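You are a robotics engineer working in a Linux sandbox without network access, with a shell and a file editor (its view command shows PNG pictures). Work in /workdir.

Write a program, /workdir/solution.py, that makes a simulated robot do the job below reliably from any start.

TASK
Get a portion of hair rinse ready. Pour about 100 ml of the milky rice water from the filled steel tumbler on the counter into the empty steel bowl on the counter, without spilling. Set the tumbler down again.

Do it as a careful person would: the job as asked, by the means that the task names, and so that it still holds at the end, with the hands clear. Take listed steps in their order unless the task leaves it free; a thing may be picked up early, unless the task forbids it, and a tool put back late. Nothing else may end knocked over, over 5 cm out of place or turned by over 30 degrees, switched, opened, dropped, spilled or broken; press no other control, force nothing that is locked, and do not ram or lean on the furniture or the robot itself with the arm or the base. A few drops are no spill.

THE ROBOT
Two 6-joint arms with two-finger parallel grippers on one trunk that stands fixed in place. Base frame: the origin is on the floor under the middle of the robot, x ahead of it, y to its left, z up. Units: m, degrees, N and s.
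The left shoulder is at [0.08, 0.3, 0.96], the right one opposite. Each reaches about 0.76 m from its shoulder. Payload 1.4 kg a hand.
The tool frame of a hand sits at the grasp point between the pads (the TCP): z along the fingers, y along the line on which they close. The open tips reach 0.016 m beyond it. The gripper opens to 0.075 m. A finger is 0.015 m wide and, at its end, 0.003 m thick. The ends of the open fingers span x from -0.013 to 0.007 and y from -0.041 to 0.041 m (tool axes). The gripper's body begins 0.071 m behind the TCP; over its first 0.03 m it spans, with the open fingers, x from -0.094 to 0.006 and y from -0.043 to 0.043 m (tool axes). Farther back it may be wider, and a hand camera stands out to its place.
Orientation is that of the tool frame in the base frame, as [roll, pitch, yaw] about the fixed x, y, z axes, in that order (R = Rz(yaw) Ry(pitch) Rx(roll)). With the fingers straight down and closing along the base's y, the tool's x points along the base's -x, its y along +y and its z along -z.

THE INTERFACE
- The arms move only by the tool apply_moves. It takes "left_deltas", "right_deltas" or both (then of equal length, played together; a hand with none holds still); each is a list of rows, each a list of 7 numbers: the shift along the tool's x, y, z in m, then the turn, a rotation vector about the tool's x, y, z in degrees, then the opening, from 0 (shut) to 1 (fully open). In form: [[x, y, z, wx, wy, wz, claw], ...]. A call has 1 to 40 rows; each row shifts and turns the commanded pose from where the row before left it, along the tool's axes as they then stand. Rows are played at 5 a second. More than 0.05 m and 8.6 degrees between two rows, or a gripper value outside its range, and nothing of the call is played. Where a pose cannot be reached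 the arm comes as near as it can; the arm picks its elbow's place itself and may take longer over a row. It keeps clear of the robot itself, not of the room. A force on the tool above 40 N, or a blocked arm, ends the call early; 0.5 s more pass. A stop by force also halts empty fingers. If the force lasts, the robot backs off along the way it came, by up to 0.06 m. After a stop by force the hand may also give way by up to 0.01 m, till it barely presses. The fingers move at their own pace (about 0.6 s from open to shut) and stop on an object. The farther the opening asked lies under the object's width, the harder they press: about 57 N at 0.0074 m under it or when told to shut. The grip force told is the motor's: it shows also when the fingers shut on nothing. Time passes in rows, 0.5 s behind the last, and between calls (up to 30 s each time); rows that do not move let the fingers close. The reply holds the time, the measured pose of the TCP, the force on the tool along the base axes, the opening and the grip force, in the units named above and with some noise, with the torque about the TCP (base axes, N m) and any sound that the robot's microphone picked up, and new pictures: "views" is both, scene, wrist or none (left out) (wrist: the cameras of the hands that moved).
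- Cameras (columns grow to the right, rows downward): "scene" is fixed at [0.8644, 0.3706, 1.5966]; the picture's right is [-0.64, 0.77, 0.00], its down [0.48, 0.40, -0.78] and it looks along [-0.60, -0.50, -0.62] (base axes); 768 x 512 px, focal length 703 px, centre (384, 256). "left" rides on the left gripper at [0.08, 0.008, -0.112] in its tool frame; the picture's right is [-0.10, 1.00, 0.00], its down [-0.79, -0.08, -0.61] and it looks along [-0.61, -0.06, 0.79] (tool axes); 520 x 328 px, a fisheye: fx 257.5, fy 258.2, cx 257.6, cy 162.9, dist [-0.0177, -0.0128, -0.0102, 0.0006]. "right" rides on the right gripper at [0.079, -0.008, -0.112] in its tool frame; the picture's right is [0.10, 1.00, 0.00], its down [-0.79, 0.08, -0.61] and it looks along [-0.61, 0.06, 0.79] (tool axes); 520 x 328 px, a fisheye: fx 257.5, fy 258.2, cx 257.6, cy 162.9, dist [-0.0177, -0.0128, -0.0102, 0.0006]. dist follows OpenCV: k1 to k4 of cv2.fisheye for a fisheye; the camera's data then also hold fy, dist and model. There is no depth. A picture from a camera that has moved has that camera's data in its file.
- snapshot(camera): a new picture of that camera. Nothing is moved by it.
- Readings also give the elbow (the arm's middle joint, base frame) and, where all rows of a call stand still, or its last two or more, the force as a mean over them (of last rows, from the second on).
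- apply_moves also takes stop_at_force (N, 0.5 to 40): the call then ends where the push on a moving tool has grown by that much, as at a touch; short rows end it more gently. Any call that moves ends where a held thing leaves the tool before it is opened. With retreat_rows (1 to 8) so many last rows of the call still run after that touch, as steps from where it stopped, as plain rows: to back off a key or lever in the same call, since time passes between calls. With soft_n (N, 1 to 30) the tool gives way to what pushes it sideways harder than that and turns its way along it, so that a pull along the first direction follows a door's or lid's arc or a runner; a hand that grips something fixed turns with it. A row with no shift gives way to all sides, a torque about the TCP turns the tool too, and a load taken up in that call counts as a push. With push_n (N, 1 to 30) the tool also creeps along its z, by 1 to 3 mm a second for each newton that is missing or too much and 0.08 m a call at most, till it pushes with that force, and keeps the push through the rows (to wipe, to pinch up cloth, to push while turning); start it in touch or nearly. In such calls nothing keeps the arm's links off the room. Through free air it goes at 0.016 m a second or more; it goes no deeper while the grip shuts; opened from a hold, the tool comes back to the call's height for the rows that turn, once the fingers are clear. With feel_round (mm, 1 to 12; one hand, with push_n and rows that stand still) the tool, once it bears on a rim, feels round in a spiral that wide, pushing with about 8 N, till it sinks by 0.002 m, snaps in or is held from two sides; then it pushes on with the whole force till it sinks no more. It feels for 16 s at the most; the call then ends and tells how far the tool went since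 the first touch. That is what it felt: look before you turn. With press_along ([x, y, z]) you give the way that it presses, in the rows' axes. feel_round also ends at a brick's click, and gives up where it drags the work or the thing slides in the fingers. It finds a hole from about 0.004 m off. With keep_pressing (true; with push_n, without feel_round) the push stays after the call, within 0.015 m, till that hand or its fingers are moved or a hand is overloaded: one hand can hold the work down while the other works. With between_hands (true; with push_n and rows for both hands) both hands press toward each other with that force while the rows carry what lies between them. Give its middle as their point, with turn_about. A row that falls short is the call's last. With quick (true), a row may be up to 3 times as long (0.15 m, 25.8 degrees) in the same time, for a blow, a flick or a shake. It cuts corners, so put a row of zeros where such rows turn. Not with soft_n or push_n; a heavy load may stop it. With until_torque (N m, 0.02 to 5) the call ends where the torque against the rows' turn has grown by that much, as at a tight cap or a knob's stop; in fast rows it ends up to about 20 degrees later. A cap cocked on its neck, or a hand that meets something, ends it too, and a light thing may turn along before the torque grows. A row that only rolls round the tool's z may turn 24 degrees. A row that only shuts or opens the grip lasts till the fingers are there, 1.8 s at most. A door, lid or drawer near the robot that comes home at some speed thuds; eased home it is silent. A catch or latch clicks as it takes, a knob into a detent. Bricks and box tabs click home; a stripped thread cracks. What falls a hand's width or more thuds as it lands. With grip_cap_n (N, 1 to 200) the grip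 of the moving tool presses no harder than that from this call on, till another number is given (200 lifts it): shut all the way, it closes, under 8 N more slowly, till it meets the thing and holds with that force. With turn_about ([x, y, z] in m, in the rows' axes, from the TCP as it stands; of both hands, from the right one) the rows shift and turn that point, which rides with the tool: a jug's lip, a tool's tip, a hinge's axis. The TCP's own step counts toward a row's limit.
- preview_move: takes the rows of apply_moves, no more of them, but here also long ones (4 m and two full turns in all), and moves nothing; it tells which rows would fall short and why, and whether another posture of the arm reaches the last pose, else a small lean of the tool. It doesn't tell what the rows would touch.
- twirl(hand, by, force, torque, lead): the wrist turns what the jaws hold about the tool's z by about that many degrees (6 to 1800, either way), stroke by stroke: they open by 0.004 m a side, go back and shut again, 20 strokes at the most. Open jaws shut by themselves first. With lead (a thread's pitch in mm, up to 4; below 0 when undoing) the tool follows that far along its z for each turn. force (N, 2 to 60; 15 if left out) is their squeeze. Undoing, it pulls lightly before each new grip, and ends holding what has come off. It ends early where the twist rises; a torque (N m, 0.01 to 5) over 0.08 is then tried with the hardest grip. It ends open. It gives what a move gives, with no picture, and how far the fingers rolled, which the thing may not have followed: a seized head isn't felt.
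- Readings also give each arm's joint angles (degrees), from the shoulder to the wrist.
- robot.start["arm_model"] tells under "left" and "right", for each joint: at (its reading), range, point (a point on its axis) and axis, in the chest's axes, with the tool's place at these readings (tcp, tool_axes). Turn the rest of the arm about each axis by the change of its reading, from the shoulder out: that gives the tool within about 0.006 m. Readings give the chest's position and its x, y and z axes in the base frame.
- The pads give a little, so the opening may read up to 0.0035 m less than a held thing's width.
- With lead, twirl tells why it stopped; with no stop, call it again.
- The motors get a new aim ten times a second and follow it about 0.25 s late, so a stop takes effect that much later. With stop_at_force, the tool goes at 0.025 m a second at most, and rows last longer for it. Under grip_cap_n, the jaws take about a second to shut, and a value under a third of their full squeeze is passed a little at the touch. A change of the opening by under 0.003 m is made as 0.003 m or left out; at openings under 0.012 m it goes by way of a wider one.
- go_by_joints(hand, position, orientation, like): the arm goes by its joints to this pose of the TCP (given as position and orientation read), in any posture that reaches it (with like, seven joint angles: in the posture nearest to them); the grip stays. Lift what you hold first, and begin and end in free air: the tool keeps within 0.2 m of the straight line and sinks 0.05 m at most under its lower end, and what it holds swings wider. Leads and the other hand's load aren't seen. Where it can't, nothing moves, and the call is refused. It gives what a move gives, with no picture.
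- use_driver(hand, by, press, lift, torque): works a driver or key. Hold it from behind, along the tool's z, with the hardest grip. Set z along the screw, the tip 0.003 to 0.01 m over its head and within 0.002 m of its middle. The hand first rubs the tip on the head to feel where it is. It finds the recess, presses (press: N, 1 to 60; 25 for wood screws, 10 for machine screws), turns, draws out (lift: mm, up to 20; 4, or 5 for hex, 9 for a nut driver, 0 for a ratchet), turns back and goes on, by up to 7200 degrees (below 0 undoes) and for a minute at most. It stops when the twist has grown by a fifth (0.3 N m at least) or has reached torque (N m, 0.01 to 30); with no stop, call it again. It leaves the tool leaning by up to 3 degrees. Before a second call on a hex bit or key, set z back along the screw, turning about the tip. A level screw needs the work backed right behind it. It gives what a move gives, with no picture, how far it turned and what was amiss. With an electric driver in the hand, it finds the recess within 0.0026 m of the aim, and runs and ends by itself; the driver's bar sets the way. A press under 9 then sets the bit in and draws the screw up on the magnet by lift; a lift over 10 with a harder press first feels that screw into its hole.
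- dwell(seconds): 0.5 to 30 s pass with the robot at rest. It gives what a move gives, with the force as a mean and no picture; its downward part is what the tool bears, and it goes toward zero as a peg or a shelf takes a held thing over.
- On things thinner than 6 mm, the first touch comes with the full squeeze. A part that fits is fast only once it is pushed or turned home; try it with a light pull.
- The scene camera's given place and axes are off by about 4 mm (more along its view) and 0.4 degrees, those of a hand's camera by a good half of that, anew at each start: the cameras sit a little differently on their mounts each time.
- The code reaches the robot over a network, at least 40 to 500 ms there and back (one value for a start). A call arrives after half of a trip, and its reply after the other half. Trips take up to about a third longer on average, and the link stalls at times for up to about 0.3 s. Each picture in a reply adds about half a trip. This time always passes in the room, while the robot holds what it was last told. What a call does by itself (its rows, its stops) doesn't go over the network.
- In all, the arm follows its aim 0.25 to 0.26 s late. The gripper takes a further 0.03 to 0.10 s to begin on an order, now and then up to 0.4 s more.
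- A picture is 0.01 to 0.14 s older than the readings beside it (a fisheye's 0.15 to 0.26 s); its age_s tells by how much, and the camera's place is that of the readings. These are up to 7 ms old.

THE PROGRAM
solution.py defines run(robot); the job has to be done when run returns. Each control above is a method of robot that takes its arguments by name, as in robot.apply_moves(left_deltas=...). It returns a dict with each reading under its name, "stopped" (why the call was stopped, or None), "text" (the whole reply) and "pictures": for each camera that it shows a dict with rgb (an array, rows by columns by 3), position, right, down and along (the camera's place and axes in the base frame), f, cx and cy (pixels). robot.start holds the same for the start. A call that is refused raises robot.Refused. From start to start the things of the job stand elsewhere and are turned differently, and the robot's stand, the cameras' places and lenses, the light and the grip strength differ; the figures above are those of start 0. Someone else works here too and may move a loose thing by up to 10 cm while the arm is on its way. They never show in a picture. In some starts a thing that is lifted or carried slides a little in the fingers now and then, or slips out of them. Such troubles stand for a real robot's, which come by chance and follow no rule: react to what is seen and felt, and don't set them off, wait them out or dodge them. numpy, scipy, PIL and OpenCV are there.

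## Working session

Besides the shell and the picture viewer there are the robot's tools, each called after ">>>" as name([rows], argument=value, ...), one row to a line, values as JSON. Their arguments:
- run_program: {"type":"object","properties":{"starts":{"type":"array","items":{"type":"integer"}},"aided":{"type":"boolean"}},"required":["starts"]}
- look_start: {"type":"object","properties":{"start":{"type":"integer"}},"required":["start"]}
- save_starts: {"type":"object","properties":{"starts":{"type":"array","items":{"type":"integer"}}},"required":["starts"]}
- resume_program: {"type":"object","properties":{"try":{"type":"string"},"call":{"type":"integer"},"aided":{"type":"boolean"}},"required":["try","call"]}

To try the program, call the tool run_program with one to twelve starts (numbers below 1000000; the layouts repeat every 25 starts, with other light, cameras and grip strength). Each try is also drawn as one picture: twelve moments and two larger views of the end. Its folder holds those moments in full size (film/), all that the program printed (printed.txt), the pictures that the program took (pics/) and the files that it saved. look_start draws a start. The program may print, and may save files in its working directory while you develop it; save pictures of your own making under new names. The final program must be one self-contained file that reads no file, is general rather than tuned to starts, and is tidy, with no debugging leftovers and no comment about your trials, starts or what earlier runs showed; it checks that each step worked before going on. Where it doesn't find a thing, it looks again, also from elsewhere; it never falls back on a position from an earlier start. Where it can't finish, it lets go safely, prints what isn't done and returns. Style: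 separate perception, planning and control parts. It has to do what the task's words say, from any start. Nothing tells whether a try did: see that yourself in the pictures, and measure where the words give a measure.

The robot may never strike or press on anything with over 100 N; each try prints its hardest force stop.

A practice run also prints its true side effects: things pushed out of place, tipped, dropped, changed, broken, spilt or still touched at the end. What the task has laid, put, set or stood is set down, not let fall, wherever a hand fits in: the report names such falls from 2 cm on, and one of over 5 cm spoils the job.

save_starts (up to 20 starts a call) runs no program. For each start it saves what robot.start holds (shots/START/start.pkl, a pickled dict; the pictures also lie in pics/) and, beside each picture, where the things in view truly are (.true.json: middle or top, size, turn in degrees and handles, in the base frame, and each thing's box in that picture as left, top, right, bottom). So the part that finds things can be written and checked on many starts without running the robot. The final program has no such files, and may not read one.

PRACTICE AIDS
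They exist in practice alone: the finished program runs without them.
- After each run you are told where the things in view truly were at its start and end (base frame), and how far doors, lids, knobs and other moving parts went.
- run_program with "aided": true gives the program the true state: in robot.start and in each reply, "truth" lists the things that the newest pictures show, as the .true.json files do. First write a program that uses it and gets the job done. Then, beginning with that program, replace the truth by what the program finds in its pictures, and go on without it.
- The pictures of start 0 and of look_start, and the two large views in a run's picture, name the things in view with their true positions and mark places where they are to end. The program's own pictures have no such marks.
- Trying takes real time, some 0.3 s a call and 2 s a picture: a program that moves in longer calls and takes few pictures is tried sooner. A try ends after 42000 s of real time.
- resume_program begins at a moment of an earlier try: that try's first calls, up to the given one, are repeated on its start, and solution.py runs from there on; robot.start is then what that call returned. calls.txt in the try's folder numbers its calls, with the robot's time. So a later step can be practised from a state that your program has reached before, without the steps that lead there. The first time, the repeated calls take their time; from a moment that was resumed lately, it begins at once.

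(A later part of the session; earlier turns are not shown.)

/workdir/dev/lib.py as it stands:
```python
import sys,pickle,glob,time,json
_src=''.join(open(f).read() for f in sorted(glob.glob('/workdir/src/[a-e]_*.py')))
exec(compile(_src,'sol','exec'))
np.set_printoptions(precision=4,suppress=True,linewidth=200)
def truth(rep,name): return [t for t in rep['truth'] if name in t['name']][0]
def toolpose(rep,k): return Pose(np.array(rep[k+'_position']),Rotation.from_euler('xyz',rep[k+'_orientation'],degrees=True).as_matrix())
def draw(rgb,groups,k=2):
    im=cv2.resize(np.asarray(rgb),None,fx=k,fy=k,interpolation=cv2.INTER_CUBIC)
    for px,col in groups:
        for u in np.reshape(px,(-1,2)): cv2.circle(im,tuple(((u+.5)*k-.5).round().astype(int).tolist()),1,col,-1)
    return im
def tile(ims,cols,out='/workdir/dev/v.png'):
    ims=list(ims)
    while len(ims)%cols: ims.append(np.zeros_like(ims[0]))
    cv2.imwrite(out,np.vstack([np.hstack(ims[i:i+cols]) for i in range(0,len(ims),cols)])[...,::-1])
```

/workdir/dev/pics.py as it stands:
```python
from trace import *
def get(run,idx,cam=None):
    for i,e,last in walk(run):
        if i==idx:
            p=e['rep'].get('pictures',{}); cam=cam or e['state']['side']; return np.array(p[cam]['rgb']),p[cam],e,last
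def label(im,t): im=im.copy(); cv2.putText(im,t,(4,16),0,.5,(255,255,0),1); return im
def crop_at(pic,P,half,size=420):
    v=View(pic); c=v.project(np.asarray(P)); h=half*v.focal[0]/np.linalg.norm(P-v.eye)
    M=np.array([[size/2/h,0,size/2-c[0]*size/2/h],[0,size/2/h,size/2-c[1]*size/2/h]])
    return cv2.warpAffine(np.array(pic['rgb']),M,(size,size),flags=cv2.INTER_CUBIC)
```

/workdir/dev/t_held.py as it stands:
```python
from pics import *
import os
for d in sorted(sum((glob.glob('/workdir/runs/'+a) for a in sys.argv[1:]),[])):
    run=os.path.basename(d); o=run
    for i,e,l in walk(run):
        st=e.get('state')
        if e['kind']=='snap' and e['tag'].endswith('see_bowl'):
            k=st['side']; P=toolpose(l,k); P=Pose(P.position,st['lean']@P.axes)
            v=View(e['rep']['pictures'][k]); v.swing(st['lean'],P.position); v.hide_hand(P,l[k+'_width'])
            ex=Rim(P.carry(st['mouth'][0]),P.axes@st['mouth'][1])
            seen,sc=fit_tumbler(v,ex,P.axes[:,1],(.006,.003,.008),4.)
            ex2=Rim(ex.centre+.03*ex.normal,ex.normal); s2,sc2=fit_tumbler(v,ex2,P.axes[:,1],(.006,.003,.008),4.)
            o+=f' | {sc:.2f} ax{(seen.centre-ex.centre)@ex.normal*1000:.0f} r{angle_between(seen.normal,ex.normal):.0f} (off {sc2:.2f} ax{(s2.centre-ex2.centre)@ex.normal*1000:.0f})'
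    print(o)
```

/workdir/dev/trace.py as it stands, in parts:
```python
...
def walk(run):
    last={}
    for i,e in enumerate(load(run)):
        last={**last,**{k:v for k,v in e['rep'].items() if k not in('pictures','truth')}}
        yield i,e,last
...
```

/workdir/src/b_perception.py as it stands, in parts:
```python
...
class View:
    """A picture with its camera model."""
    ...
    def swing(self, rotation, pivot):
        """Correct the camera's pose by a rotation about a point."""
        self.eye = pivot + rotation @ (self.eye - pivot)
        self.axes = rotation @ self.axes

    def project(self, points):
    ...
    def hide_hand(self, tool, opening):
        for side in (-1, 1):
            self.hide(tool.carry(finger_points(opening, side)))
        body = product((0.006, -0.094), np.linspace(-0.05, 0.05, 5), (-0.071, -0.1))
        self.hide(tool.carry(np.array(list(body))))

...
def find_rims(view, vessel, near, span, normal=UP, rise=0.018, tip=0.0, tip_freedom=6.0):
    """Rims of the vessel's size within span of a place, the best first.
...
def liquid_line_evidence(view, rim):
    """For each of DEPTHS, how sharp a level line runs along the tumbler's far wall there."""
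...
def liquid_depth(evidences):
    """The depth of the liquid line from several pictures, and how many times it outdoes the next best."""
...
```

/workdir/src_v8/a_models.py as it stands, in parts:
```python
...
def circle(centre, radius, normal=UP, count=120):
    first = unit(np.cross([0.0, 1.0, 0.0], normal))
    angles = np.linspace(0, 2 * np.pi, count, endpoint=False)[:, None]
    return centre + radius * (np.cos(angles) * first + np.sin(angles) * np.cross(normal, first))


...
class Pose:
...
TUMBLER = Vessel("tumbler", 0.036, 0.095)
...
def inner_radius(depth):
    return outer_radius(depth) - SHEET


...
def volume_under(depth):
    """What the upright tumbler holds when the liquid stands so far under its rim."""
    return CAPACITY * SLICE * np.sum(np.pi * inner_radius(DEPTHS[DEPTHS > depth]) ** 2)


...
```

>>> run_program(starts=[109,107,111,100,103,114,117,120,122,124])

```text
start 109: the program ran to its end; ended at 274 s after 101 calls; force stops 0; side effects: none; picture: runs/015_start109/film.png
truly, at the start (base frame, m): steel tumbler middle [0.473, -0.17, 0.928], turned -162.0 degrees; steel bowl middle [0.395, 0.213, 0.906], turned -105.0 degrees; top drawer unit drawer middle [0.552, -0.225, 0.755], slid to 0.0 (shut 0.0, open 0.475); kitchen scale tare button middle [0.606, 0.557, 0.899], slid to -0.0 (shut 0.0, open 0.002); second drawer unit drawer middle [0.552, -0.225, 0.605], slid to 0.0 (shut 0.0, open 0.475); right pot cupboard door middle [0.354, 0.251, 0.475], turned to 0.0 degrees (shut 0.0, open 94.0)
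truly, at the end (base frame, m): steel tumbler middle [0.482, -0.171, 0.928], turned -158.0 degrees; steel bowl middle [0.395, 0.213, 0.906], turned -105.0 degrees; kitchen scale tare button middle [0.606, 0.557, 0.899], slid to -0.0 (shut 0.0, open 0.002)
truly, parts that move: top drawer unit drawer slides from 0 (shut) to 475 (open) mm: 0 at the start, 0 to 0 on the way, 0 at the end; kitchen scale tare button slides from 0 (shut) to 2 (open) mm: -0 at the start, -0 to -0 on the way, -0 at the end; second drawer unit drawer slides from 0 (shut) to 475 (open) mm: 0 at the start, 0 to 0 on the way, 0 at the end; right pot cupboard door turns from 0 (shut) to 94 (open) degrees: 0 at the start, 0 to 0 on the way, 0 at the end
The tumbler holds 136 ml.
The tumbler holds 50 ml.
The tumbler holds 23 ml.
Done: about 113 ml are in the bowl, and the tumbler stands on the counter.

start 107: the program ran to its end; ended at 202 s after 83 calls; force stops 0; side effects: none; picture: runs/015_start107/film.png
truly, at the start (base frame, m): steel tumbler middle [0.518, -0.184, 0.928], turned -175.0 degrees; steel bowl middle [0.571, 0.171, 0.906], turned -42.0 degrees; top drawer unit drawer middle [0.702, -0.375, 0.755], slid to 0.0 (shut 0.0, open 0.475); kitchen scale tare button middle [0.756, 0.407, 0.899], slid to -0.0 (shut 0.0, open 0.002); second drawer unit drawer middle [0.702, -0.375, 0.605], slid to 0.0 (shut 0.0, open 0.475)
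truly, at the end (base frame, m): steel tumbler middle [0.52, -0.131, 0.928], turned -168.0 degrees; steel bowl middle [0.571, 0.171, 0.906], turned -42.0 degrees
truly, parts that move: top drawer unit drawer slides from 0 (shut) to 475 (open) mm: 0 at the start, 0 to 0 on the way, 0 at the end; kitchen scale tare button slides from 0 (shut) to 2 (open) mm: -0 at the start, -0 to -0 on the way, -0 at the end; second drawer unit drawer slides from 0 (shut) to 475 (open) mm: 0 at the start, 0 to 0 on the way, 0 at the end
The tumbler holds 126 ml.
The tumbler holds 28 ml.
Done: about 98 ml are in the bowl, and the tumbler stands on the counter.

start 111: the program ran to its end; ended at 216 s after 85 calls; force stops 0; side effects: none; picture: runs/015_start111/film.png
truly, at the start (base frame, m): steel tumbler middle [0.586, -0.221, 0.928], turned 6.0 degrees; steel bowl middle [0.585, 0.18, 0.906], turned 5.0 degrees; top drawer unit drawer middle [0.752, -0.225, 0.755], slid to 0.0 (shut 0.0, open 0.475); right pot cupboard door middle [0.554, 0.251, 0.475], turned to 0.0 degrees (shut 0.0, open 94.0)
truly, at the end (base frame, m): steel tumbler middle [0.585, -0.039, 0.928], turned 24.0 degrees; steel bowl middle [0.585, 0.18, 0.906], turned 5.0 degrees
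truly, parts that move: top drawer unit drawer slides from 0 (shut) to 475 (open) mm: 0 at the start, 0 to 0 on the way, 0 at the end; right pot cupboard door turns from 0 (shut) to 94 (open) degrees: 0 at the start, 0 to 0 on the way, 0 at the end; second drawer unit drawer slides from 0 (shut) to 475 (open) mm: 0 at the start, 0 to 0 on the way, 0 at the end; kitchen scale tare button slides from 0 (shut) to 2 (open) mm: -0 at the start, -0 to -0 on the way, -0 at the end
The tumbler holds 125 ml.
The tumbler holds 22 ml.
Done: about 103 ml are in the bowl, and the tumbler stands on the counter.

start 100: the program ran to its end; ended at 165 s after 80 calls; force stops 0; side effects: none; picture: runs/015_start100/film.png
truly, at the start (base frame, m): steel tumbler middle [0.466, -0.148, 0.928], turned 159.0 degrees; steel bowl middle [0.431, 0.015, 0.906], turned 110.0 degrees; top drawer unit drawer middle [0.602, -0.225, 0.755], slid to 0.0 (shut 0.0, open 0.475); second drawer unit drawer middle [0.602, -0.225, 0.605], slid to 0.0 (shut 0.0, open 0.475); right pot cupboard door middle [0.404, 0.251, 0.475], turned to 0.0 degrees (shut 0.0, open 94.0); kitchen scale tare button middle [0.656, 0.557, 0.899], slid to -0.0 (shut 0.0, open 0.002)
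truly, at the end (base frame, m): steel tumbler middle [0.472, -0.15, 0.928], turned 153.0 degrees; steel bowl middle [0.431, 0.015, 0.906], turned 111.0 degrees; kitchen scale tare button middle [0.656, 0.557, 0.899], slid to -0.0 (shut 0.0, open 0.002)
truly, parts that move: top drawer unit drawer slides from 0 (shut) to 475 (open) mm: 0 at the start, 0 to 0 on the way, 0 at the end; second drawer unit drawer slides from 0 (shut) to 475 (open) mm: 0 at the start, 0 to 0 on the way, 0 at the end; right pot cupboard door turns from 0 (shut) to 94 (open) degrees: 0 at the start, 0 to 0 on the way, 0 at the end; kitchen scale tare button slides from 0 (shut) to 2 (open) mm: -0 at the start, -0 to -0 on the way, -0 at the end
The tumbler holds 132 ml.
A step failed: the tumbler has shifted in the fingers.
The tumbler holds 32 ml.
Done: about 100 ml are in the bowl, and the tumbler stands on the counter.

start 103: the program ran to its end; ended at 128 s after 55 calls; force stops 0; side effects: none; picture: runs/015_start103/film.png
truly, at the start (base frame, m): steel tumbler middle [0.424, -0.187, 0.928], turned -155.0 degrees; steel bowl middle [0.418, 0.097, 0.906], turned 75.0 degrees; top drawer unit drawer middle [0.552, -0.225, 0.755], slid to 0.0 (shut 0.0, open 0.475); second drawer unit drawer middle [0.552, -0.225, 0.605], slid to 0.0 (shut 0.0, open 0.475); right pot cupboard door middle [0.354, 0.251, 0.475], turned to 0.0 degrees (shut 0.0, open 94.0); teaspoon middle [0.68, -0.525, 0.887], turned 7.0 degrees; strainer middle [0.703, -0.422, 0.9], turned -170.0 degrees; kitchen scale tare button middle [0.606, 0.557, 0.899], slid to -0.0 (shut 0.0, open 0.002)
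truly, at the end (base frame, m): steel tumbler middle [0.433, -0.185, 0.928], turned -155.0 degrees; steel bowl middle [0.418, 0.097, 0.906], turned 75.0 degrees; kitchen scale tare button middle [0.606, 0.557, 0.899], slid to -0.0 (shut 0.0, open 0.002)
truly, parts that move: top drawer unit drawer slides from 0 (shut) to 475 (open) mm: 0 at the start, 0 to 0 on the way, 0 at the end; second drawer unit drawer slides from 0 (shut) to 475 (open) mm: 0 at the start, 0 to 0 on the way, 0 at the end; right pot cupboard door turns from 0 (shut) to 94 (open) degrees: 0 at the start, 0 to 0 on the way, 0 at the end; kitchen scale tare button slides from 0 (shut) to 2 (open) mm: -0 at the start, -0 to -0 on the way, -0 at the end
The tumbler holds 126 ml.
The tumbler holds 27 ml.
Done: about 99 ml are in the bowl, and the tumbler stands on the counter.

start 114: the program ran to its end; ended at 160 s after 61 calls; force stops 0; side effects: none; picture: runs/015_start114/film.png
truly, at the start (base frame, m): steel tumbler middle [0.492, -0.116, 0.928], turned 41.0 degrees; steel bowl middle [0.68, 0.133, 0.906], turned -38.0 degrees; top drawer unit drawer middle [0.602, -0.275, 0.755], slid to 0.0 (shut 0.0, open 0.475); kitchen scale tare button middle [0.656, 0.507, 0.899], slid to -0.0 (shut 0.0, open 0.002); second drawer unit drawer middle [0.602, -0.275, 0.605], slid to 0.0 (shut 0.0, open 0.475); right pot cupboard door middle [0.404, 0.201, 0.475], turned to 0.0 degrees (shut 0.0, open 94.0)
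truly, at the end (base frame, m): steel tumbler middle [0.499, -0.123, 0.928], turned 34.0 degrees; steel bowl middle [0.68, 0.133, 0.906], turned -38.0 degrees; kitchen scale tare button middle [0.656, 0.507, 0.899], slid to -0.0 (shut 0.0, open 0.002)
truly, parts that move: top drawer unit drawer slides from 0 (shut) to 475 (open) mm: 0 at the start, 0 to 0 on the way, 0 at the end; kitchen scale tare button slides from 0 (shut) to 2 (open) mm: -0 at the start, -0 to -0 on the way, -0 at the end; second drawer unit drawer slides from 0 (shut) to 475 (open) mm: 0 at the start, 0 to 0 on the way, 0 at the end; right pot cupboard door turns from 0 (shut) to 94 (open) degrees: 0 at the start, 0 to 0 on the way, 0 at the end
The tumbler holds 125 ml.
The tumbler holds 16 ml.
Done: about 109 ml are in the bowl, and the tumbler stands on the counter.

start 117: the program ran to its end; ended at 155 s after 56 calls; force stops 0; side effects: none; picture: runs/015_start117/film.png
truly, at the start (base frame, m): steel tumbler middle [0.631, -0.14, 0.928], turned -92.0 degrees; steel bowl middle [0.507, 0.173, 0.906], turned -33.0 degrees; top drawer unit drawer middle [0.602, -0.175, 0.755], slid to 0.0 (shut 0.0, open 0.475); right pot cupboard door middle [0.404, 0.301, 0.475], turned to 0.0 degrees (shut 0.0, open 94.0); second drawer unit drawer middle [0.602, -0.175, 0.605], slid to 0.0 (shut 0.0, open 0.475)
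truly, at the end (base frame, m): steel tumbler middle [0.638, -0.139, 0.928], turned -92.0 degrees; steel bowl middle [0.507, 0.173, 0.906], turned -33.0 degrees; kitchen scale tare button middle [0.656, 0.607, 0.899], slid to -0.0 (shut 0.0, open 0.002)
truly, parts that move: top drawer unit drawer slides from 0 (shut) to 475 (open) mm: 0 at the start, 0 to 0 on the way, 0 at the end; right pot cupboard door turns from 0 (shut) to 94 (open) degrees: 0 at the start, 0 to 0 on the way, 0 at the end; second drawer unit drawer slides from 0 (shut) to 475 (open) mm: 0 at the start, 0 to 0 on the way, 0 at the end; kitchen scale tare button slides from 0 (shut) to 2 (open) mm: -0 at the start, -0 to -0 on the way, -0 at the end; spray button slides from 0 (shut) to 6 (open) mm: -0 at the start, -0 to -0 on the way, -0 at the end
The tumbler holds 129 ml.
The tumbler holds 27 ml.
Done: about 101 ml are in the bowl, and the tumbler stands on the counter.

start 120: the program ran to its end; ended at 137 s after 56 calls; force stops 0; side effects: none; picture: runs/015_start120/film.png
truly, at the start (base frame, m): steel tumbler middle [0.461, -0.126, 0.928], turned 152.0 degrees; steel bowl middle [0.451, 0.123, 0.906], turned 96.0 degrees; top drawer unit drawer middle [0.602, -0.225, 0.755], slid to 0.0 (shut 0.0, open 0.475); second drawer unit drawer middle [0.602, -0.225, 0.605], slid to 0.0 (shut 0.0, open 0.475); right pot cupboard door middle [0.404, 0.251, 0.475], turned to 0.0 degrees (shut 0.0, open 94.0); kitchen scale tare button middle [0.656, 0.557, 0.899], slid to -0.0 (shut 0.0, open 0.002)
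truly, at the end (base frame, m): steel tumbler middle [0.467, -0.123, 0.928], turned 151.0 degrees; steel bowl middle [0.451, 0.123, 0.906], turned 97.0 degrees; kitchen scale tare button middle [0.656, 0.557, 0.899], slid to -0.0 (shut 0.0, open 0.002)
truly, parts that move: top drawer unit drawer slides from 0 (shut) to 475 (open) mm: 0 at the start, 0 to 0 on the way, 0 at the end; second drawer unit drawer slides from 0 (shut) to 475 (open) mm: 0 at the start, 0 to 0 on the way, 0 at the end; right pot cupboard door turns from 0 (shut) to 94 (open) degrees: 0 at the start, 0 to 0 on the way, 0 at the end; kitchen scale tare button slides from 0 (shut) to 2 (open) mm: -0 at the start, -0 to -0 on the way, -0 at the end
The tumbler holds 135 ml.
The tumbler holds 36 ml.
Done: about 98 ml are in the bowl, and the tumbler stands on the counter.

start 122: the program ran to its end; ended at 234 s after 85 calls; force stops 0; side effects: none; picture: runs/015_start122/film.png
truly, at the start (base frame, m): steel tumbler middle [0.606, -0.095, 0.928], turned -114.0 degrees; steel bowl middle [0.572, 0.127, 0.906], turned -60.0 degrees; top drawer unit drawer middle [0.652, -0.325, 0.755], slid to 0.0 (shut 0.0, open 0.475); kitchen scale tare button middle [0.706, 0.457, 0.899], slid to -0.0 (shut 0.0, open 0.002); second drawer unit drawer middle [0.652, -0.325, 0.605], slid to 0.0 (shut 0.0, open 0.475); right pot cupboard door middle [0.454, 0.151, 0.475], turned to 0.0 degrees (shut 0.0, open 94.0)
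truly, at the end (base frame, m): steel tumbler middle [0.597, -0.057, 0.928], turned -111.0 degrees; steel bowl middle [0.572, 0.127, 0.906], turned -60.0 degrees
truly, parts that move: top drawer unit drawer slides from 0 (shut) to 475 (open) mm: 0 at the start, 0 to 0 on the way, 0 at the end; kitchen scale tare button slides from 0 (shut) to 2 (open) mm: -0 at the start, -0 to -0 on the way, -0 at the end; second drawer unit drawer slides from 0 (shut) to 475 (open) mm: 0 at the start, 0 to 0 on the way, 0 at the end; right pot cupboard door turns from 0 (shut) to 94 (open) degrees: 0 at the start, 0 to 0 on the way, 0 at the end
The tumbler holds 134 ml.
The tumbler holds 31 ml.
Done: about 103 ml are in the bowl, and the tumbler stands on the counter.

start 124: the program ran to its end; ended at 195 s after 79 calls; force stops 0; side effects: none; picture: runs/015_start124/film.png
truly, at the start (base frame, m): steel tumbler middle [0.473, -0.349, 0.928], turned -160.0 degrees; steel bowl middle [0.503, 0.044, 0.906], turned 11.0 degrees; right pot cupboard door middle [0.354, 0.251, 0.475], turned to 0.0 degrees (shut 0.0, open 94.0); left store cupboard door middle [0.354, -0.661, 0.475], turned to 0.0 degrees (shut 0.0, open 94.0); kitchen scale tare button middle [0.606, 0.557, 0.899], slid to -0.0 (shut 0.0, open 0.002); comb middle [0.7, -0.595, 0.882], turned -4.0 degrees; teaspoon middle [0.68, -0.525, 0.887], turned 7.0 degrees
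truly, at the end (base frame, m): steel tumbler middle [0.493, -0.137, 0.928], turned -125.0 degrees; steel bowl middle [0.503, 0.044, 0.906], turned 11.0 degrees; kitchen scale tare button middle [0.606, 0.557, 0.899], slid to -0.0 (shut 0.0, open 0.002)
truly, parts that move: right pot cupboard door turns from 0 (shut) to 94 (open) degrees: 0 at the start, 0 to 0 on the way, 0 at the end; left store cupboard door turns from 0 (shut) to 94 (open) degrees: 0 at the start, 0 to 0 on the way, 0 at the end; kitchen scale tare button slides from 0 (shut) to 2 (open) mm: -0 at the start, -0 to -0 on the way, -0 at the end; top drawer unit drawer slides from 0 (shut) to 475 (open) mm: 0 at the start, 0 to 0 on the way, 0 at the end; spray button slides from 0 (shut) to 6 (open) mm: -0 at the start, -0 to -0 on the way, -0 at the end; second drawer unit drawer slides from 0 (shut) to 475 (open) mm: 0 at the start, 0 to 0 on the way, 0 at the end
The tumbler holds 132 ml.
A step failed: the tumbler slipped from the fingers.
The tumbler holds 133 ml.
The tumbler holds 30 ml.
Done: about 103 ml are in the bowl, and the tumbler stands on the counter.
```

View /workdir/runs/015_start124/film.png

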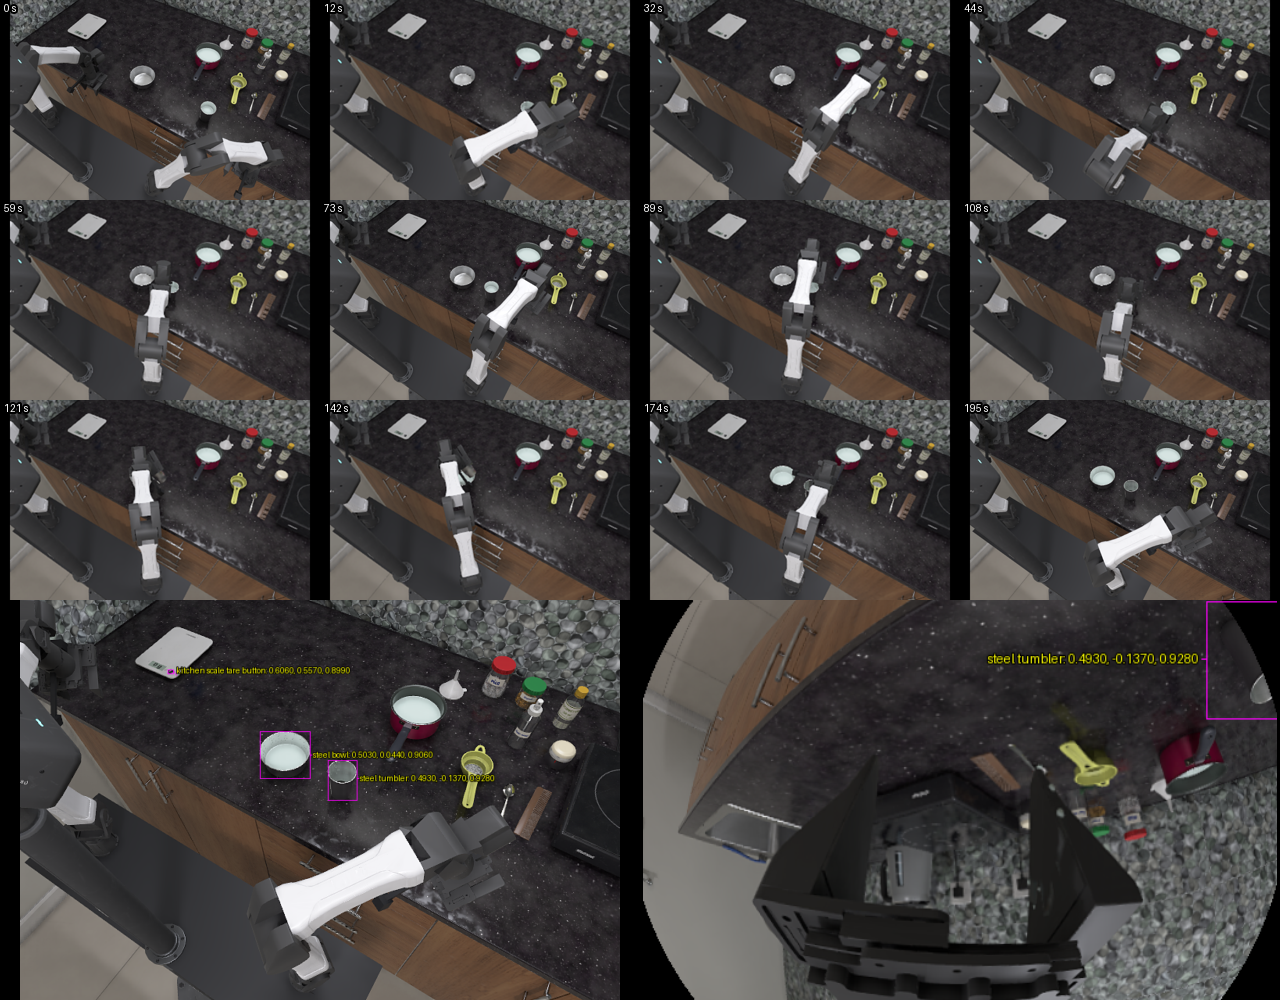

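```bash
cd /workdir/dev; python3 trace.py 015_start124 14 60 | grep -v lower_onto | grep -v inspect | cut -c1-220; echo; python3 trace.py 015_start109 14 100 | grep -v lower_onto | grep -v inspect | cut -c1-200; echo; python3 trace.py 015_start100 14 70 | grep -v lower_onto | grep -v inspect | cut -c1-200; python3 t_held.py '015*'
```

```text
14 36s take r [ 413 -348 1048] w74.9 Fz2
15 36s take/bowl_has_moved/scan_scene r [ 413 -348 1048] w74.9 Fz2
16 41s take r [ 410 -340  960] w74.9 Fz2
17 41s take r [ 410 -340  960] w74.9 Fz2
18 44s take r [ 419 -342  941] w74.9 Fz-1
19 45s take r [ 442 -345  950] w74.9 Fz-0
20 47s take r [ 458 -348  951] w74.9 Fz0
21 48s take r [ 468 -348  947] w74.9 Fz0
22 51s take/grip r [ 469 -348  948] w63.5 Fz0
23 53s take r [ 468 -348  961] w63.5 Fz-4 tilt 0.8
24 59s pour/approach_bowl r [ 490  -87 1031] w0.0 Fz1 tilt 4.4 STOP stopped in row 21 (right hand): the held thing left the tool; the commanded pose is now the measured one
25 60s make_safe r [ 490  -87 1031] w0.0 Fz-1
26 62s make_safe/grip r [ 490  -87 1032] w74.9 Fz-1
38 92s take r [ 436 -157 1048] w74.9 Fz2
39 92s take r [ 436 -157 1048] w74.9 Fz2
40 92s take/bowl_has_moved/scan_scene r [ 436 -157 1048] w74.9 Fz2
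41 98s take r [ 432 -158  960] w74.9 Fz2
42 98s take r [ 432 -158  960] w74.9 Fz2
43 100s take r [ 438 -155  943] w74.9 Fz-1
44 102s take r [ 461 -146  953] w74.9 Fz1
45 104s take r [ 473 -142  949] w74.9 Fz-0
46 105s take r [ 487 -135  953] w74.9 Fz-1
47 108s take/grip r [ 488 -135  953] w65.0 Fz-1
48 110s take r [ 486 -137  961] w65.0 Fz-5 tilt 1.8
49 114s pour/approach_bowl r [ 494  -42 1041] w65.0 Fz-4 tilt 1.3
50 118s pour/approach_bowl r [ 494  -53 1041] w65.0 Fz-4 tilt 29.2
51 118s pour/approach_bowl/see_bowl r [ 494  -53 1041] w65.0 Fz-4 tilt 29.2
52 121s pour/approach_bowl r [ 496  -40 1038] w65.0 Fz-4 tilt 37.9
53 121s pour/approach_bowl/see_bowl r [ 496  -40 1038] w65.0 Fz-4 tilt 37.9
54 125s pour r [ 501    8 1030] w65.0 Fz-5 tilt 38.5
55 126s pour r [ 503   21 1027] w65.0 Fz-5 tilt 38.2
56 132s pour r [ 510    3 1014] w65.0 Fz0 tilt 65.1
57 135s pour r [ 506   -3 1007] w65.0 Fz-1 tilt 71.6
58 137s pour r [ 506   -3 1007] w65.0 Fz-1 tilt 71.6
59 142s pour r [ 502   24 1035] w65.0 Fz-0 tilt 40.5
60 146s pour r [ 492  -64 1047] w65.0 Fz1 tilt 29.8

14 40s take r [ 420 -185 1040] w75.0 Fz2
15 40s take/bowl_has_moved/scan_scene r [ 420 -185 1040] w75.0 Fz2
16 45s take r [ 420 -187  949] w75.0 Fz1
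17 45s take r [ 420 -187  949] w75.0 Fz1
18 49s take r [ 429 -184  932] w75.0 Fz1
19 51s take r [ 453 -177  940] w75.0 Fz1
20 52s take r [ 464 -173  937] w75.0 Fz0
21 54s take r [ 479 -169  942] w75.0 Fz-1
22 56s take/grip r [ 479 -169  942] w63.8 Fz1
23 59s take r [ 477 -170  953] w63.8 Fz-4 tilt 1.4
24 66s pour/approach_bowl r [ 454  133 1035] w63.1 Fz-5 tilt 2.1
25 69s pour/approach_bowl r [ 458  126 1026] w63.1 Fz-4 tilt 28.6
26 69s pour/approach_bowl/see_bowl r [ 458  126 1026] w63.1 Fz-4 tilt 28.6
27 73s pour/approach_bowl r [ 448  147 1030] w63.1 Fz-3 tilt 36.7
28 73s pour/approach_bowl/see_bowl r [ 448  147 1030] w63.1 Fz-3 tilt 36.7
29 77s pour r [ 425  187 1020] w63.1 Fz-3 tilt 38.1
30 79s pour r [ 418  197 1018] w63.1 Fz-4 tilt 37.3
31 85s pour r [ 433  186 1005] w63.1 Fz1 tilt 65.1
32 88s pour r [436 182 999] w63.1 Fz-1 tilt 70.9
33 90s pour r [436 182 999] w63.1 Fz-1 tilt 70.9
34 96s pour r [ 417  199 1023] w63.1 Fz-2 tilt 38.5
35 99s pour r [ 458  124 1036] w63.1 Fz0 tilt 28.6
36 99s pour/see_bowl r [ 458  124 1036] w63.1 Fz0 tilt 28.6
37 108s put_down r [ 474 -168  972] w63.1 Fz-3 tilt 1.2
38 109s put_down r [ 477 -169  972] w63.1 Fz-2 tilt 0.7
39 111s put_down r [ 482 -168  957] w63.1 Fz1 tilt 0.6
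47 124s put_down/grip r [ 483 -168  939] w75.0 Fz-2
48 128s put_down/back_away r [ 428 -185 1034] w75.0 Fz-3
59 163s take r [ 428 -186 1037] w75.0 Fz3
60 163s take r [ 428 -186 1037] w75.0 Fz3
61 163s take/bowl_has_moved/scan_scene r [ 428 -186 1037] w75.0 Fz3
62 168s take r [ 427 -184  948] w75.0 Fz4
63 168s take r [ 427 -184  948] w75.0 Fz4
64 171s take r [ 438 -181  932] w75.0 Fz-2
65 173s take r [ 460 -174  943] w75.0 Fz-1
66 175s take r [ 471 -171  934] w75.0 Fz0
67 177s take r [ 486 -167  942] w75.0 Fz-0
68 179s take/grip r [ 486 -166  942] w63.8 Fz1
69 182s take r [ 489 -166  959] w63.8 Fz-4 tilt 0.0
70 189s pour/approach_bowl r [ 451  135 1031] w63.8 Fz-4 tilt 1.4
71 192s pour/approach_bowl r [ 456  128 1024] w63.8 Fz-1 tilt 31.5
72 192s pour/approach_bowl/see_bowl r [ 456  128 1024] w63.8 Fz-1 tilt 31.5
73 196s pour/approach_bowl r [ 448  143 1031] w63.8 Fz-3 tilt 40.0
74 196s pour/approach_bowl/see_bowl r [ 448  143 1031] w63.8 Fz-3 tilt 40.0
75 200s pour r [ 431  182 1007] w63.8 Fz-3 tilt 58.8
76 202s pour r [ 426  194 1006] w63.8 Fz-2 tilt 59.3
77 205s pour r [ 434  186 1000] w63.8 Fz-0 tilt 67.1
78 208s pour r [435 185 996] w63.8 Fz1 tilt 72.7
79 210s pour r [435 185 996] w63.8 Fz0 tilt 72.7
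80 214s pour r [ 416  198 1014] w63.8 Fz-3 tilt 53.9
81 218s pour r [ 460  126 1033] w63.8 Fz1 tilt 31.9
82 218s pour/see_bowl r [ 460  126 1033] w63.8 Fz1 tilt 31.9
83 226s put_down r [ 474 -169  974] w63.8 Fz-3 tilt 1.0
84 228s put_down r [ 477 -169  971] w63.8 Fz-1 tilt 0.7
85 230s put_down r [ 481 -168  960] w63.8 Fz2 tilt 0.8
93 243s put_down/grip r [ 485 -168  943] w74.8 Fz-2
94 246s put_down/back_away r [ 427 -185 1034] w74.8 Fz-3

14 29s take r [ 413 -163 1040] w75.2 Fz2
15 29s take/bowl_has_moved/scan_scene r [ 413 -163 1040] w75.2 Fz2
16 33s take r [ 415 -165  950] w75.2 Fz2
17 33s take r [ 415 -165  950] w75.2 Fz2
18 36s take r [ 424 -164  930] w75.2 Fz0
19 37s take r [ 445 -156  942] w75.2 Fz1
20 38s take r [ 458 -151  938] w75.2 Fz1
21 40s take r [ 470 -147  939] w75.2 Fz0
22 42s take/grip r [ 471 -146  940] w64.0 Fz1
23 44s take r [ 469 -147  950] w64.0 Fz-5 tilt 1.4
24 47s pour/approach_bowl r [ 429  -80 1021] w66.0 Fz-2 tilt 1.0
25 51s make_safe/put_down r [ 470 -142 1021] w66.0 Fz1 tilt 0.6
26 52s make_safe/put_down r [ 470 -146 1007] w66.0 Fz-1 tilt 0.1
27 54s make_safe/put_down r [ 470 -147  994] w66.0 Fz1 tilt 0.1
33 61s make_safe/put_down/grip r [ 474 -147  988] w75.2 Fz-1
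34 64s make_safe/put_down/back_away r [ 420 -167 1034] w75.2 Fz-4
39 74s take r [ 427 -169 1037] w75.2 Fz1
40 74s take r [ 427 -169 1037] w75.2 Fz1
41 74s take/bowl_has_moved/scan_scene r [ 427 -169 1037] w75.2 Fz1
42 78s take r [ 427 -172  949] w75.2 Fz2
43 78s take r [ 427 -172  949] w75.2 Fz2
44 80s take r [ 438 -167  931] w75.2 Fz-0
45 81s take r [ 459 -159  941] w75.2 Fz-1
46 82s take r [ 473 -155  937] w75.2 Fz-0
47 84s take r [ 485 -151  941] w75.2 Fz-0
48 86s take/grip r [ 485 -151  942] w63.6 Fz1
49 88s take r [ 482 -152  952] w63.6 Fz-5 tilt 1.6
50 92s pour/approach_bowl r [ 430  -80 1023] w63.6 Fz-4 tilt 0.5
51 95s pour/approach_bowl r [ 430  -92 1029] w63.6 Fz-5 tilt 29.8
52 95s pour/approach_bowl/see_bowl r [ 430  -92 1029] w63.6 Fz-5 tilt 29.8
53 98s pour/approach_bowl r [ 436  -70 1027] w63.6 Fz-5 tilt 38.5
54 98s pour/approach_bowl/see_bowl r [ 436  -70 1027] w63.6 Fz-5 tilt 38.5
55 101s pour r [ 440  -23 1017] w63.6 Fz-4 tilt 39.0
56 102s pour r [ 440  -10 1015] w63.6 Fz-4 tilt 38.4
57 108s pour r [ 447  -27 1002] w63.6 Fz0 tilt 65.3
58 111s pour r [445 -34 992] w63.6 Fz-2 tilt 72.3
59 112s pour r [445 -34 992] w63.6 Fz-1 tilt 72.3
60 117s pour r [ 439   -8 1028] w63.6 Fz0 tilt 40.5
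61 120s pour r [ 430  -93 1032] w63.6 Fz2 tilt 29.9
62 120s pour/see_bowl r [ 430  -93 1032] w63.6 Fz2 tilt 29.9
63 126s put_down r [ 469 -148  978] w63.6 Fz2 tilt 0.6
64 127s put_down r [ 471 -147  966] w63.6 Fz2 tilt 0.1
65 128s put_down r [ 470 -146  954] w63.6 Fz2 tilt 0.1
015_start100 | 0.82 ax3 r1 (off 0.81 ax-27) | 0.84 ax3 r0 (off 0.84 ax-27) | 0.79 ax3 r0 (off 0.79 ax-27)
015_start103 | 0.87 ax1 r0 (off 0.87 ax-29) | 0.79 ax0 r0 (off 0.79 ax-30) | 0.86 ax1 r0 (off 0.86 ax-29)
015_start107 | 0.83 ax4 r0 (off 0.84 ax-26) | 0.78 ax4 r0 (off 0.77 ax-26) | 0.78 ax4 r0 (off 0.78 ax-26)
015_start109 | 0.78 ax5 r2 (off 0.78 ax-25) | 0.82 ax4 r1 (off 0.82 ax-26) | 0.82 ax5 r1 (off 0.82 ax-25) | 0.76 ax2 r1 (off 0.76 ax-28) | 0.73 ax2 r1 (off 0.74 ax-28) | 0.74 ax2 r0 (off 0.74 ax-28)
015_start111 | 0.80 ax3 r0 (off 0.80 ax-27) | 0.82 ax3 r0 (off 0.82 ax-27) | 0.78 ax3 r0 (off 0.78 ax-27)
015_start114 | 0.76 ax-0 r0 (off 0.76 ax-30) | 0.70 ax-0 r2 (off 0.69 ax-31) | 0.68 ax1 r3 (off 0.68 ax-29)
015_start117 | 0.78 ax3 r1 (off 0.78 ax-27) | 0.81 ax3 r0 (off 0.81 ax-27) | 0.78 ax3 r0 (off 0.78 ax-27)
015_start120 | 0.90 ax2 r1 (off 0.90 ax-28) | 0.82 ax2 r0 (off 0.83 ax-28) | 0.87 ax2 r0 (off 0.87 ax-28)
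015_start122 | 0.79 ax3 r1 (off 0.79 ax-27) | 0.73 ax2 r1 (off 0.74 ax-27) | 0.78 ax3 r1 (off 0.78 ax-27)
015_start124 | 0.78 ax2 r0 (off 0.78 ax-29) | 0.79 ax2 r0 (off 0.79 ax-28) | 0.74 ax2 r1 (off 0.78 ax-28)
```

```bash
cd /workdir/dev; cat t_gauge.py; cat > t_g2.py <<'EOF'
from pics import *
import os
def gauges(run):
    L=list(walk(run)); groups=[]; prev=-9
    for n,(i,e,l) in enumerate(L[:-1]):
        st=e.get('state')
        if e['kind']=='snap' and e['tag']=='gauge/inspect':
            k=st['side']; P=toolpose(l,k); P=Pose(P.position,st['lean']@P.axes); pic=e['rep']['pictures'][k]
            v=View(pic); v.swing(st['lean'],P.position); v.hide_hand(P,l[k+'_width'])
            near=np.r_[st['places']['tumbler'][:2],.983]
            r=find_rims(v,TUMBLER,near,.045,rise=.024,tip=6.)
            if not r: continue
            if i-prev>3: groups.append([])
            prev=i; groups[-1].append((i,v,r[0],pic))
    return groups
if __name__=='__main__':
    ims=[]
    for run in sys.argv[1:]:
        for g in gauges(run):
            ev=[liquid_line_evidence(v,r) for i,v,r,p in g]; d,dist=liquid_depth(ev)
            print(run,[i for i,*_ in g],round(d*1000,1),round(volume_under(d)),round(dist,2),[ (round(volume_under(liquid_depth([x])[0])),round(liquid_depth([x])[1],1)) for x in ev])
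            for i,v,r,p in g[:4]:
                c=v.project(r.centre-.02*r.normal); h=.055*v.focal[0]/np.linalg.norm(r.centre-v.eye); S=300; k=S/2/h
                M=np.array([[k,0,S/2-c[0]*k],[0,k,S/2-c[1]*k]]); im=cv2.warpAffine(np.array(p['rgb']),M,(S,S),flags=cv2.INTER_CUBIC)
                for u in v.project(circle(r.centre-d*r.normal,inner_radius(d),r.normal,16)): cv2.circle(im,tuple((M@np.r_[u,1]).round().astype(int).tolist()),1,(255,0,0),-1)
                ims.append(label(im,f'{i} {volume_under(d):.0f}'))
            while len(ims)%4: ims.append(np.zeros_like(ims[0]))
    tile(ims,4)
EOF
python3 t_g2.py 015_start109; python3 trace.py 015_start100 27 34
```

```text
from pics import *
import os
def gauges(run):
    """yield (index, view, rim, group) for each gauge picture"""
    L=list(walk(run)); grp=0; prev=False
    for n,(i,e,l) in enumerate(L):
        g=e['tag'].startswith('gauge')
        if g and not prev: grp+=1
        prev=g
        if e['tag']=='gauge/inspect' and e['kind']=='snap':
            st=e['state']; k=st['side']; P=toolpose(l,k); P=Pose(P.position,st['lean']@P.axes)
            v=View(e['rep']['pictures'][k]); v.swing(st['lean'],P.position); v.hide_hand(P,l[k+'_width']); v.rgb=np.array(e['rep']['pictures'][k]['rgb'])
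            tg=np.r_[st['places']['tumbler'][:2],.975]
            r=find_rims(v,TUMBLER,tg,.045,tip=6.) or find_rims(v,TUMBLER,tg,.13,tip=6.)
            if r: yield i,v,r[0],grp
if __name__=='__main__':
    rows=[]
    for d in sorted(sum((glob.glob('/workdir/runs/'+a) for a in sys.argv[1:]),[])):
        run=os.path.basename(d); ims=[]; tot={}; o=run
        for i,v,r,g in gauges(run):
            ev=liquid_line_evidence(v,r); dd,q=liquid_depth([ev]); tot[g]=tot.get(g,[])+[ev]; D,Q=liquid_depth(tot[g])
            el=np.degrees(np.arcsin(unit(v.eye-r.centre)@r.normal))
            o+=f' | g{g} e{el:.0f} {dd*1000:.1f}({q:.1f})>{D*1000:.1f}({Q:.1f})'
            c=v.project(r.centre); h=.046*v.focal[0]/np.linalg.norm(r.centre-v.eye); S=240
            M=np.array([[S/2/h,0,S/2-c[0]*S/2/h],[0,S/2/h,S/2-c[1]*S/2/h]]); im=cv2.warpAffine(v.rgb,M,(S,S),flags=cv2.INTER_CUBIC)
            to=v.eye-r.centre; away=-unit(to-(to@r.normal)*r.normal)
            for u in v.project(r.centre-dd*r.normal+inner_radius(dd)*(turn(r.normal,np.array([-50.,-25,25,50]))@away)): cv2.circle(im,tuple((M@[*u,1]).round().astype(int).tolist()),1,(255,0,0),-1)
            ims.append(label(im,f'{run[4:]} g{g} {dd*1000:.1f}'))
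        print(o); ims=ims[:7]
        rows+=ims+[np.zeros_like(ims[0])]*(7-len(ims))
    tile(rows,7)
015_start109 [8, 10, 12] 32.6 136 3.49 [(137, np.float64(2.7)), (136, np.float64(5.4)), (136, np.float64(2.7))]
015_start109 [50, 52, 54] 68.4 50 3.3 [(51, np.float64(3.0)), (50, np.float64(4.9)), (47, np.float64(2.4))]
015_start109 [96, 98, 100] 81.4 23 4.67 [(25, np.float64(4.4)), (23, np.float64(5.3)), (18, np.float64(2.6))]
27 54s make_safe/put_down r [ 470 -147  994] w66.0 Fz1 tilt 0.1
28 55s make_safe/put_down/lower_onto_counter r [ 470 -147  991] w66.0 Fz1 tilt 0.0
29 56s make_safe/put_down/lower_onto_counter r [ 470 -147  987] w66.0 Fz0 tilt 0.0
30 57s make_safe/put_down/lower_onto_counter r [ 471 -147  987] w66.0 Fz1 tilt 0.7
31 58s make_safe/put_down/lower_onto_counter r [ 473 -146  988] w66.0 Fz1 tilt 1.4
32 59s make_safe/put_down/lower_onto_counter r [ 473 -146  988] w66.0 Fz-1 tilt 1.4
33 61s make_safe/put_down/grip r [ 474 -147  988] w75.2 Fz-1
34 64s make_safe/put_down/back_away r [ 420 -167 1034] w75.2 Fz-4
```

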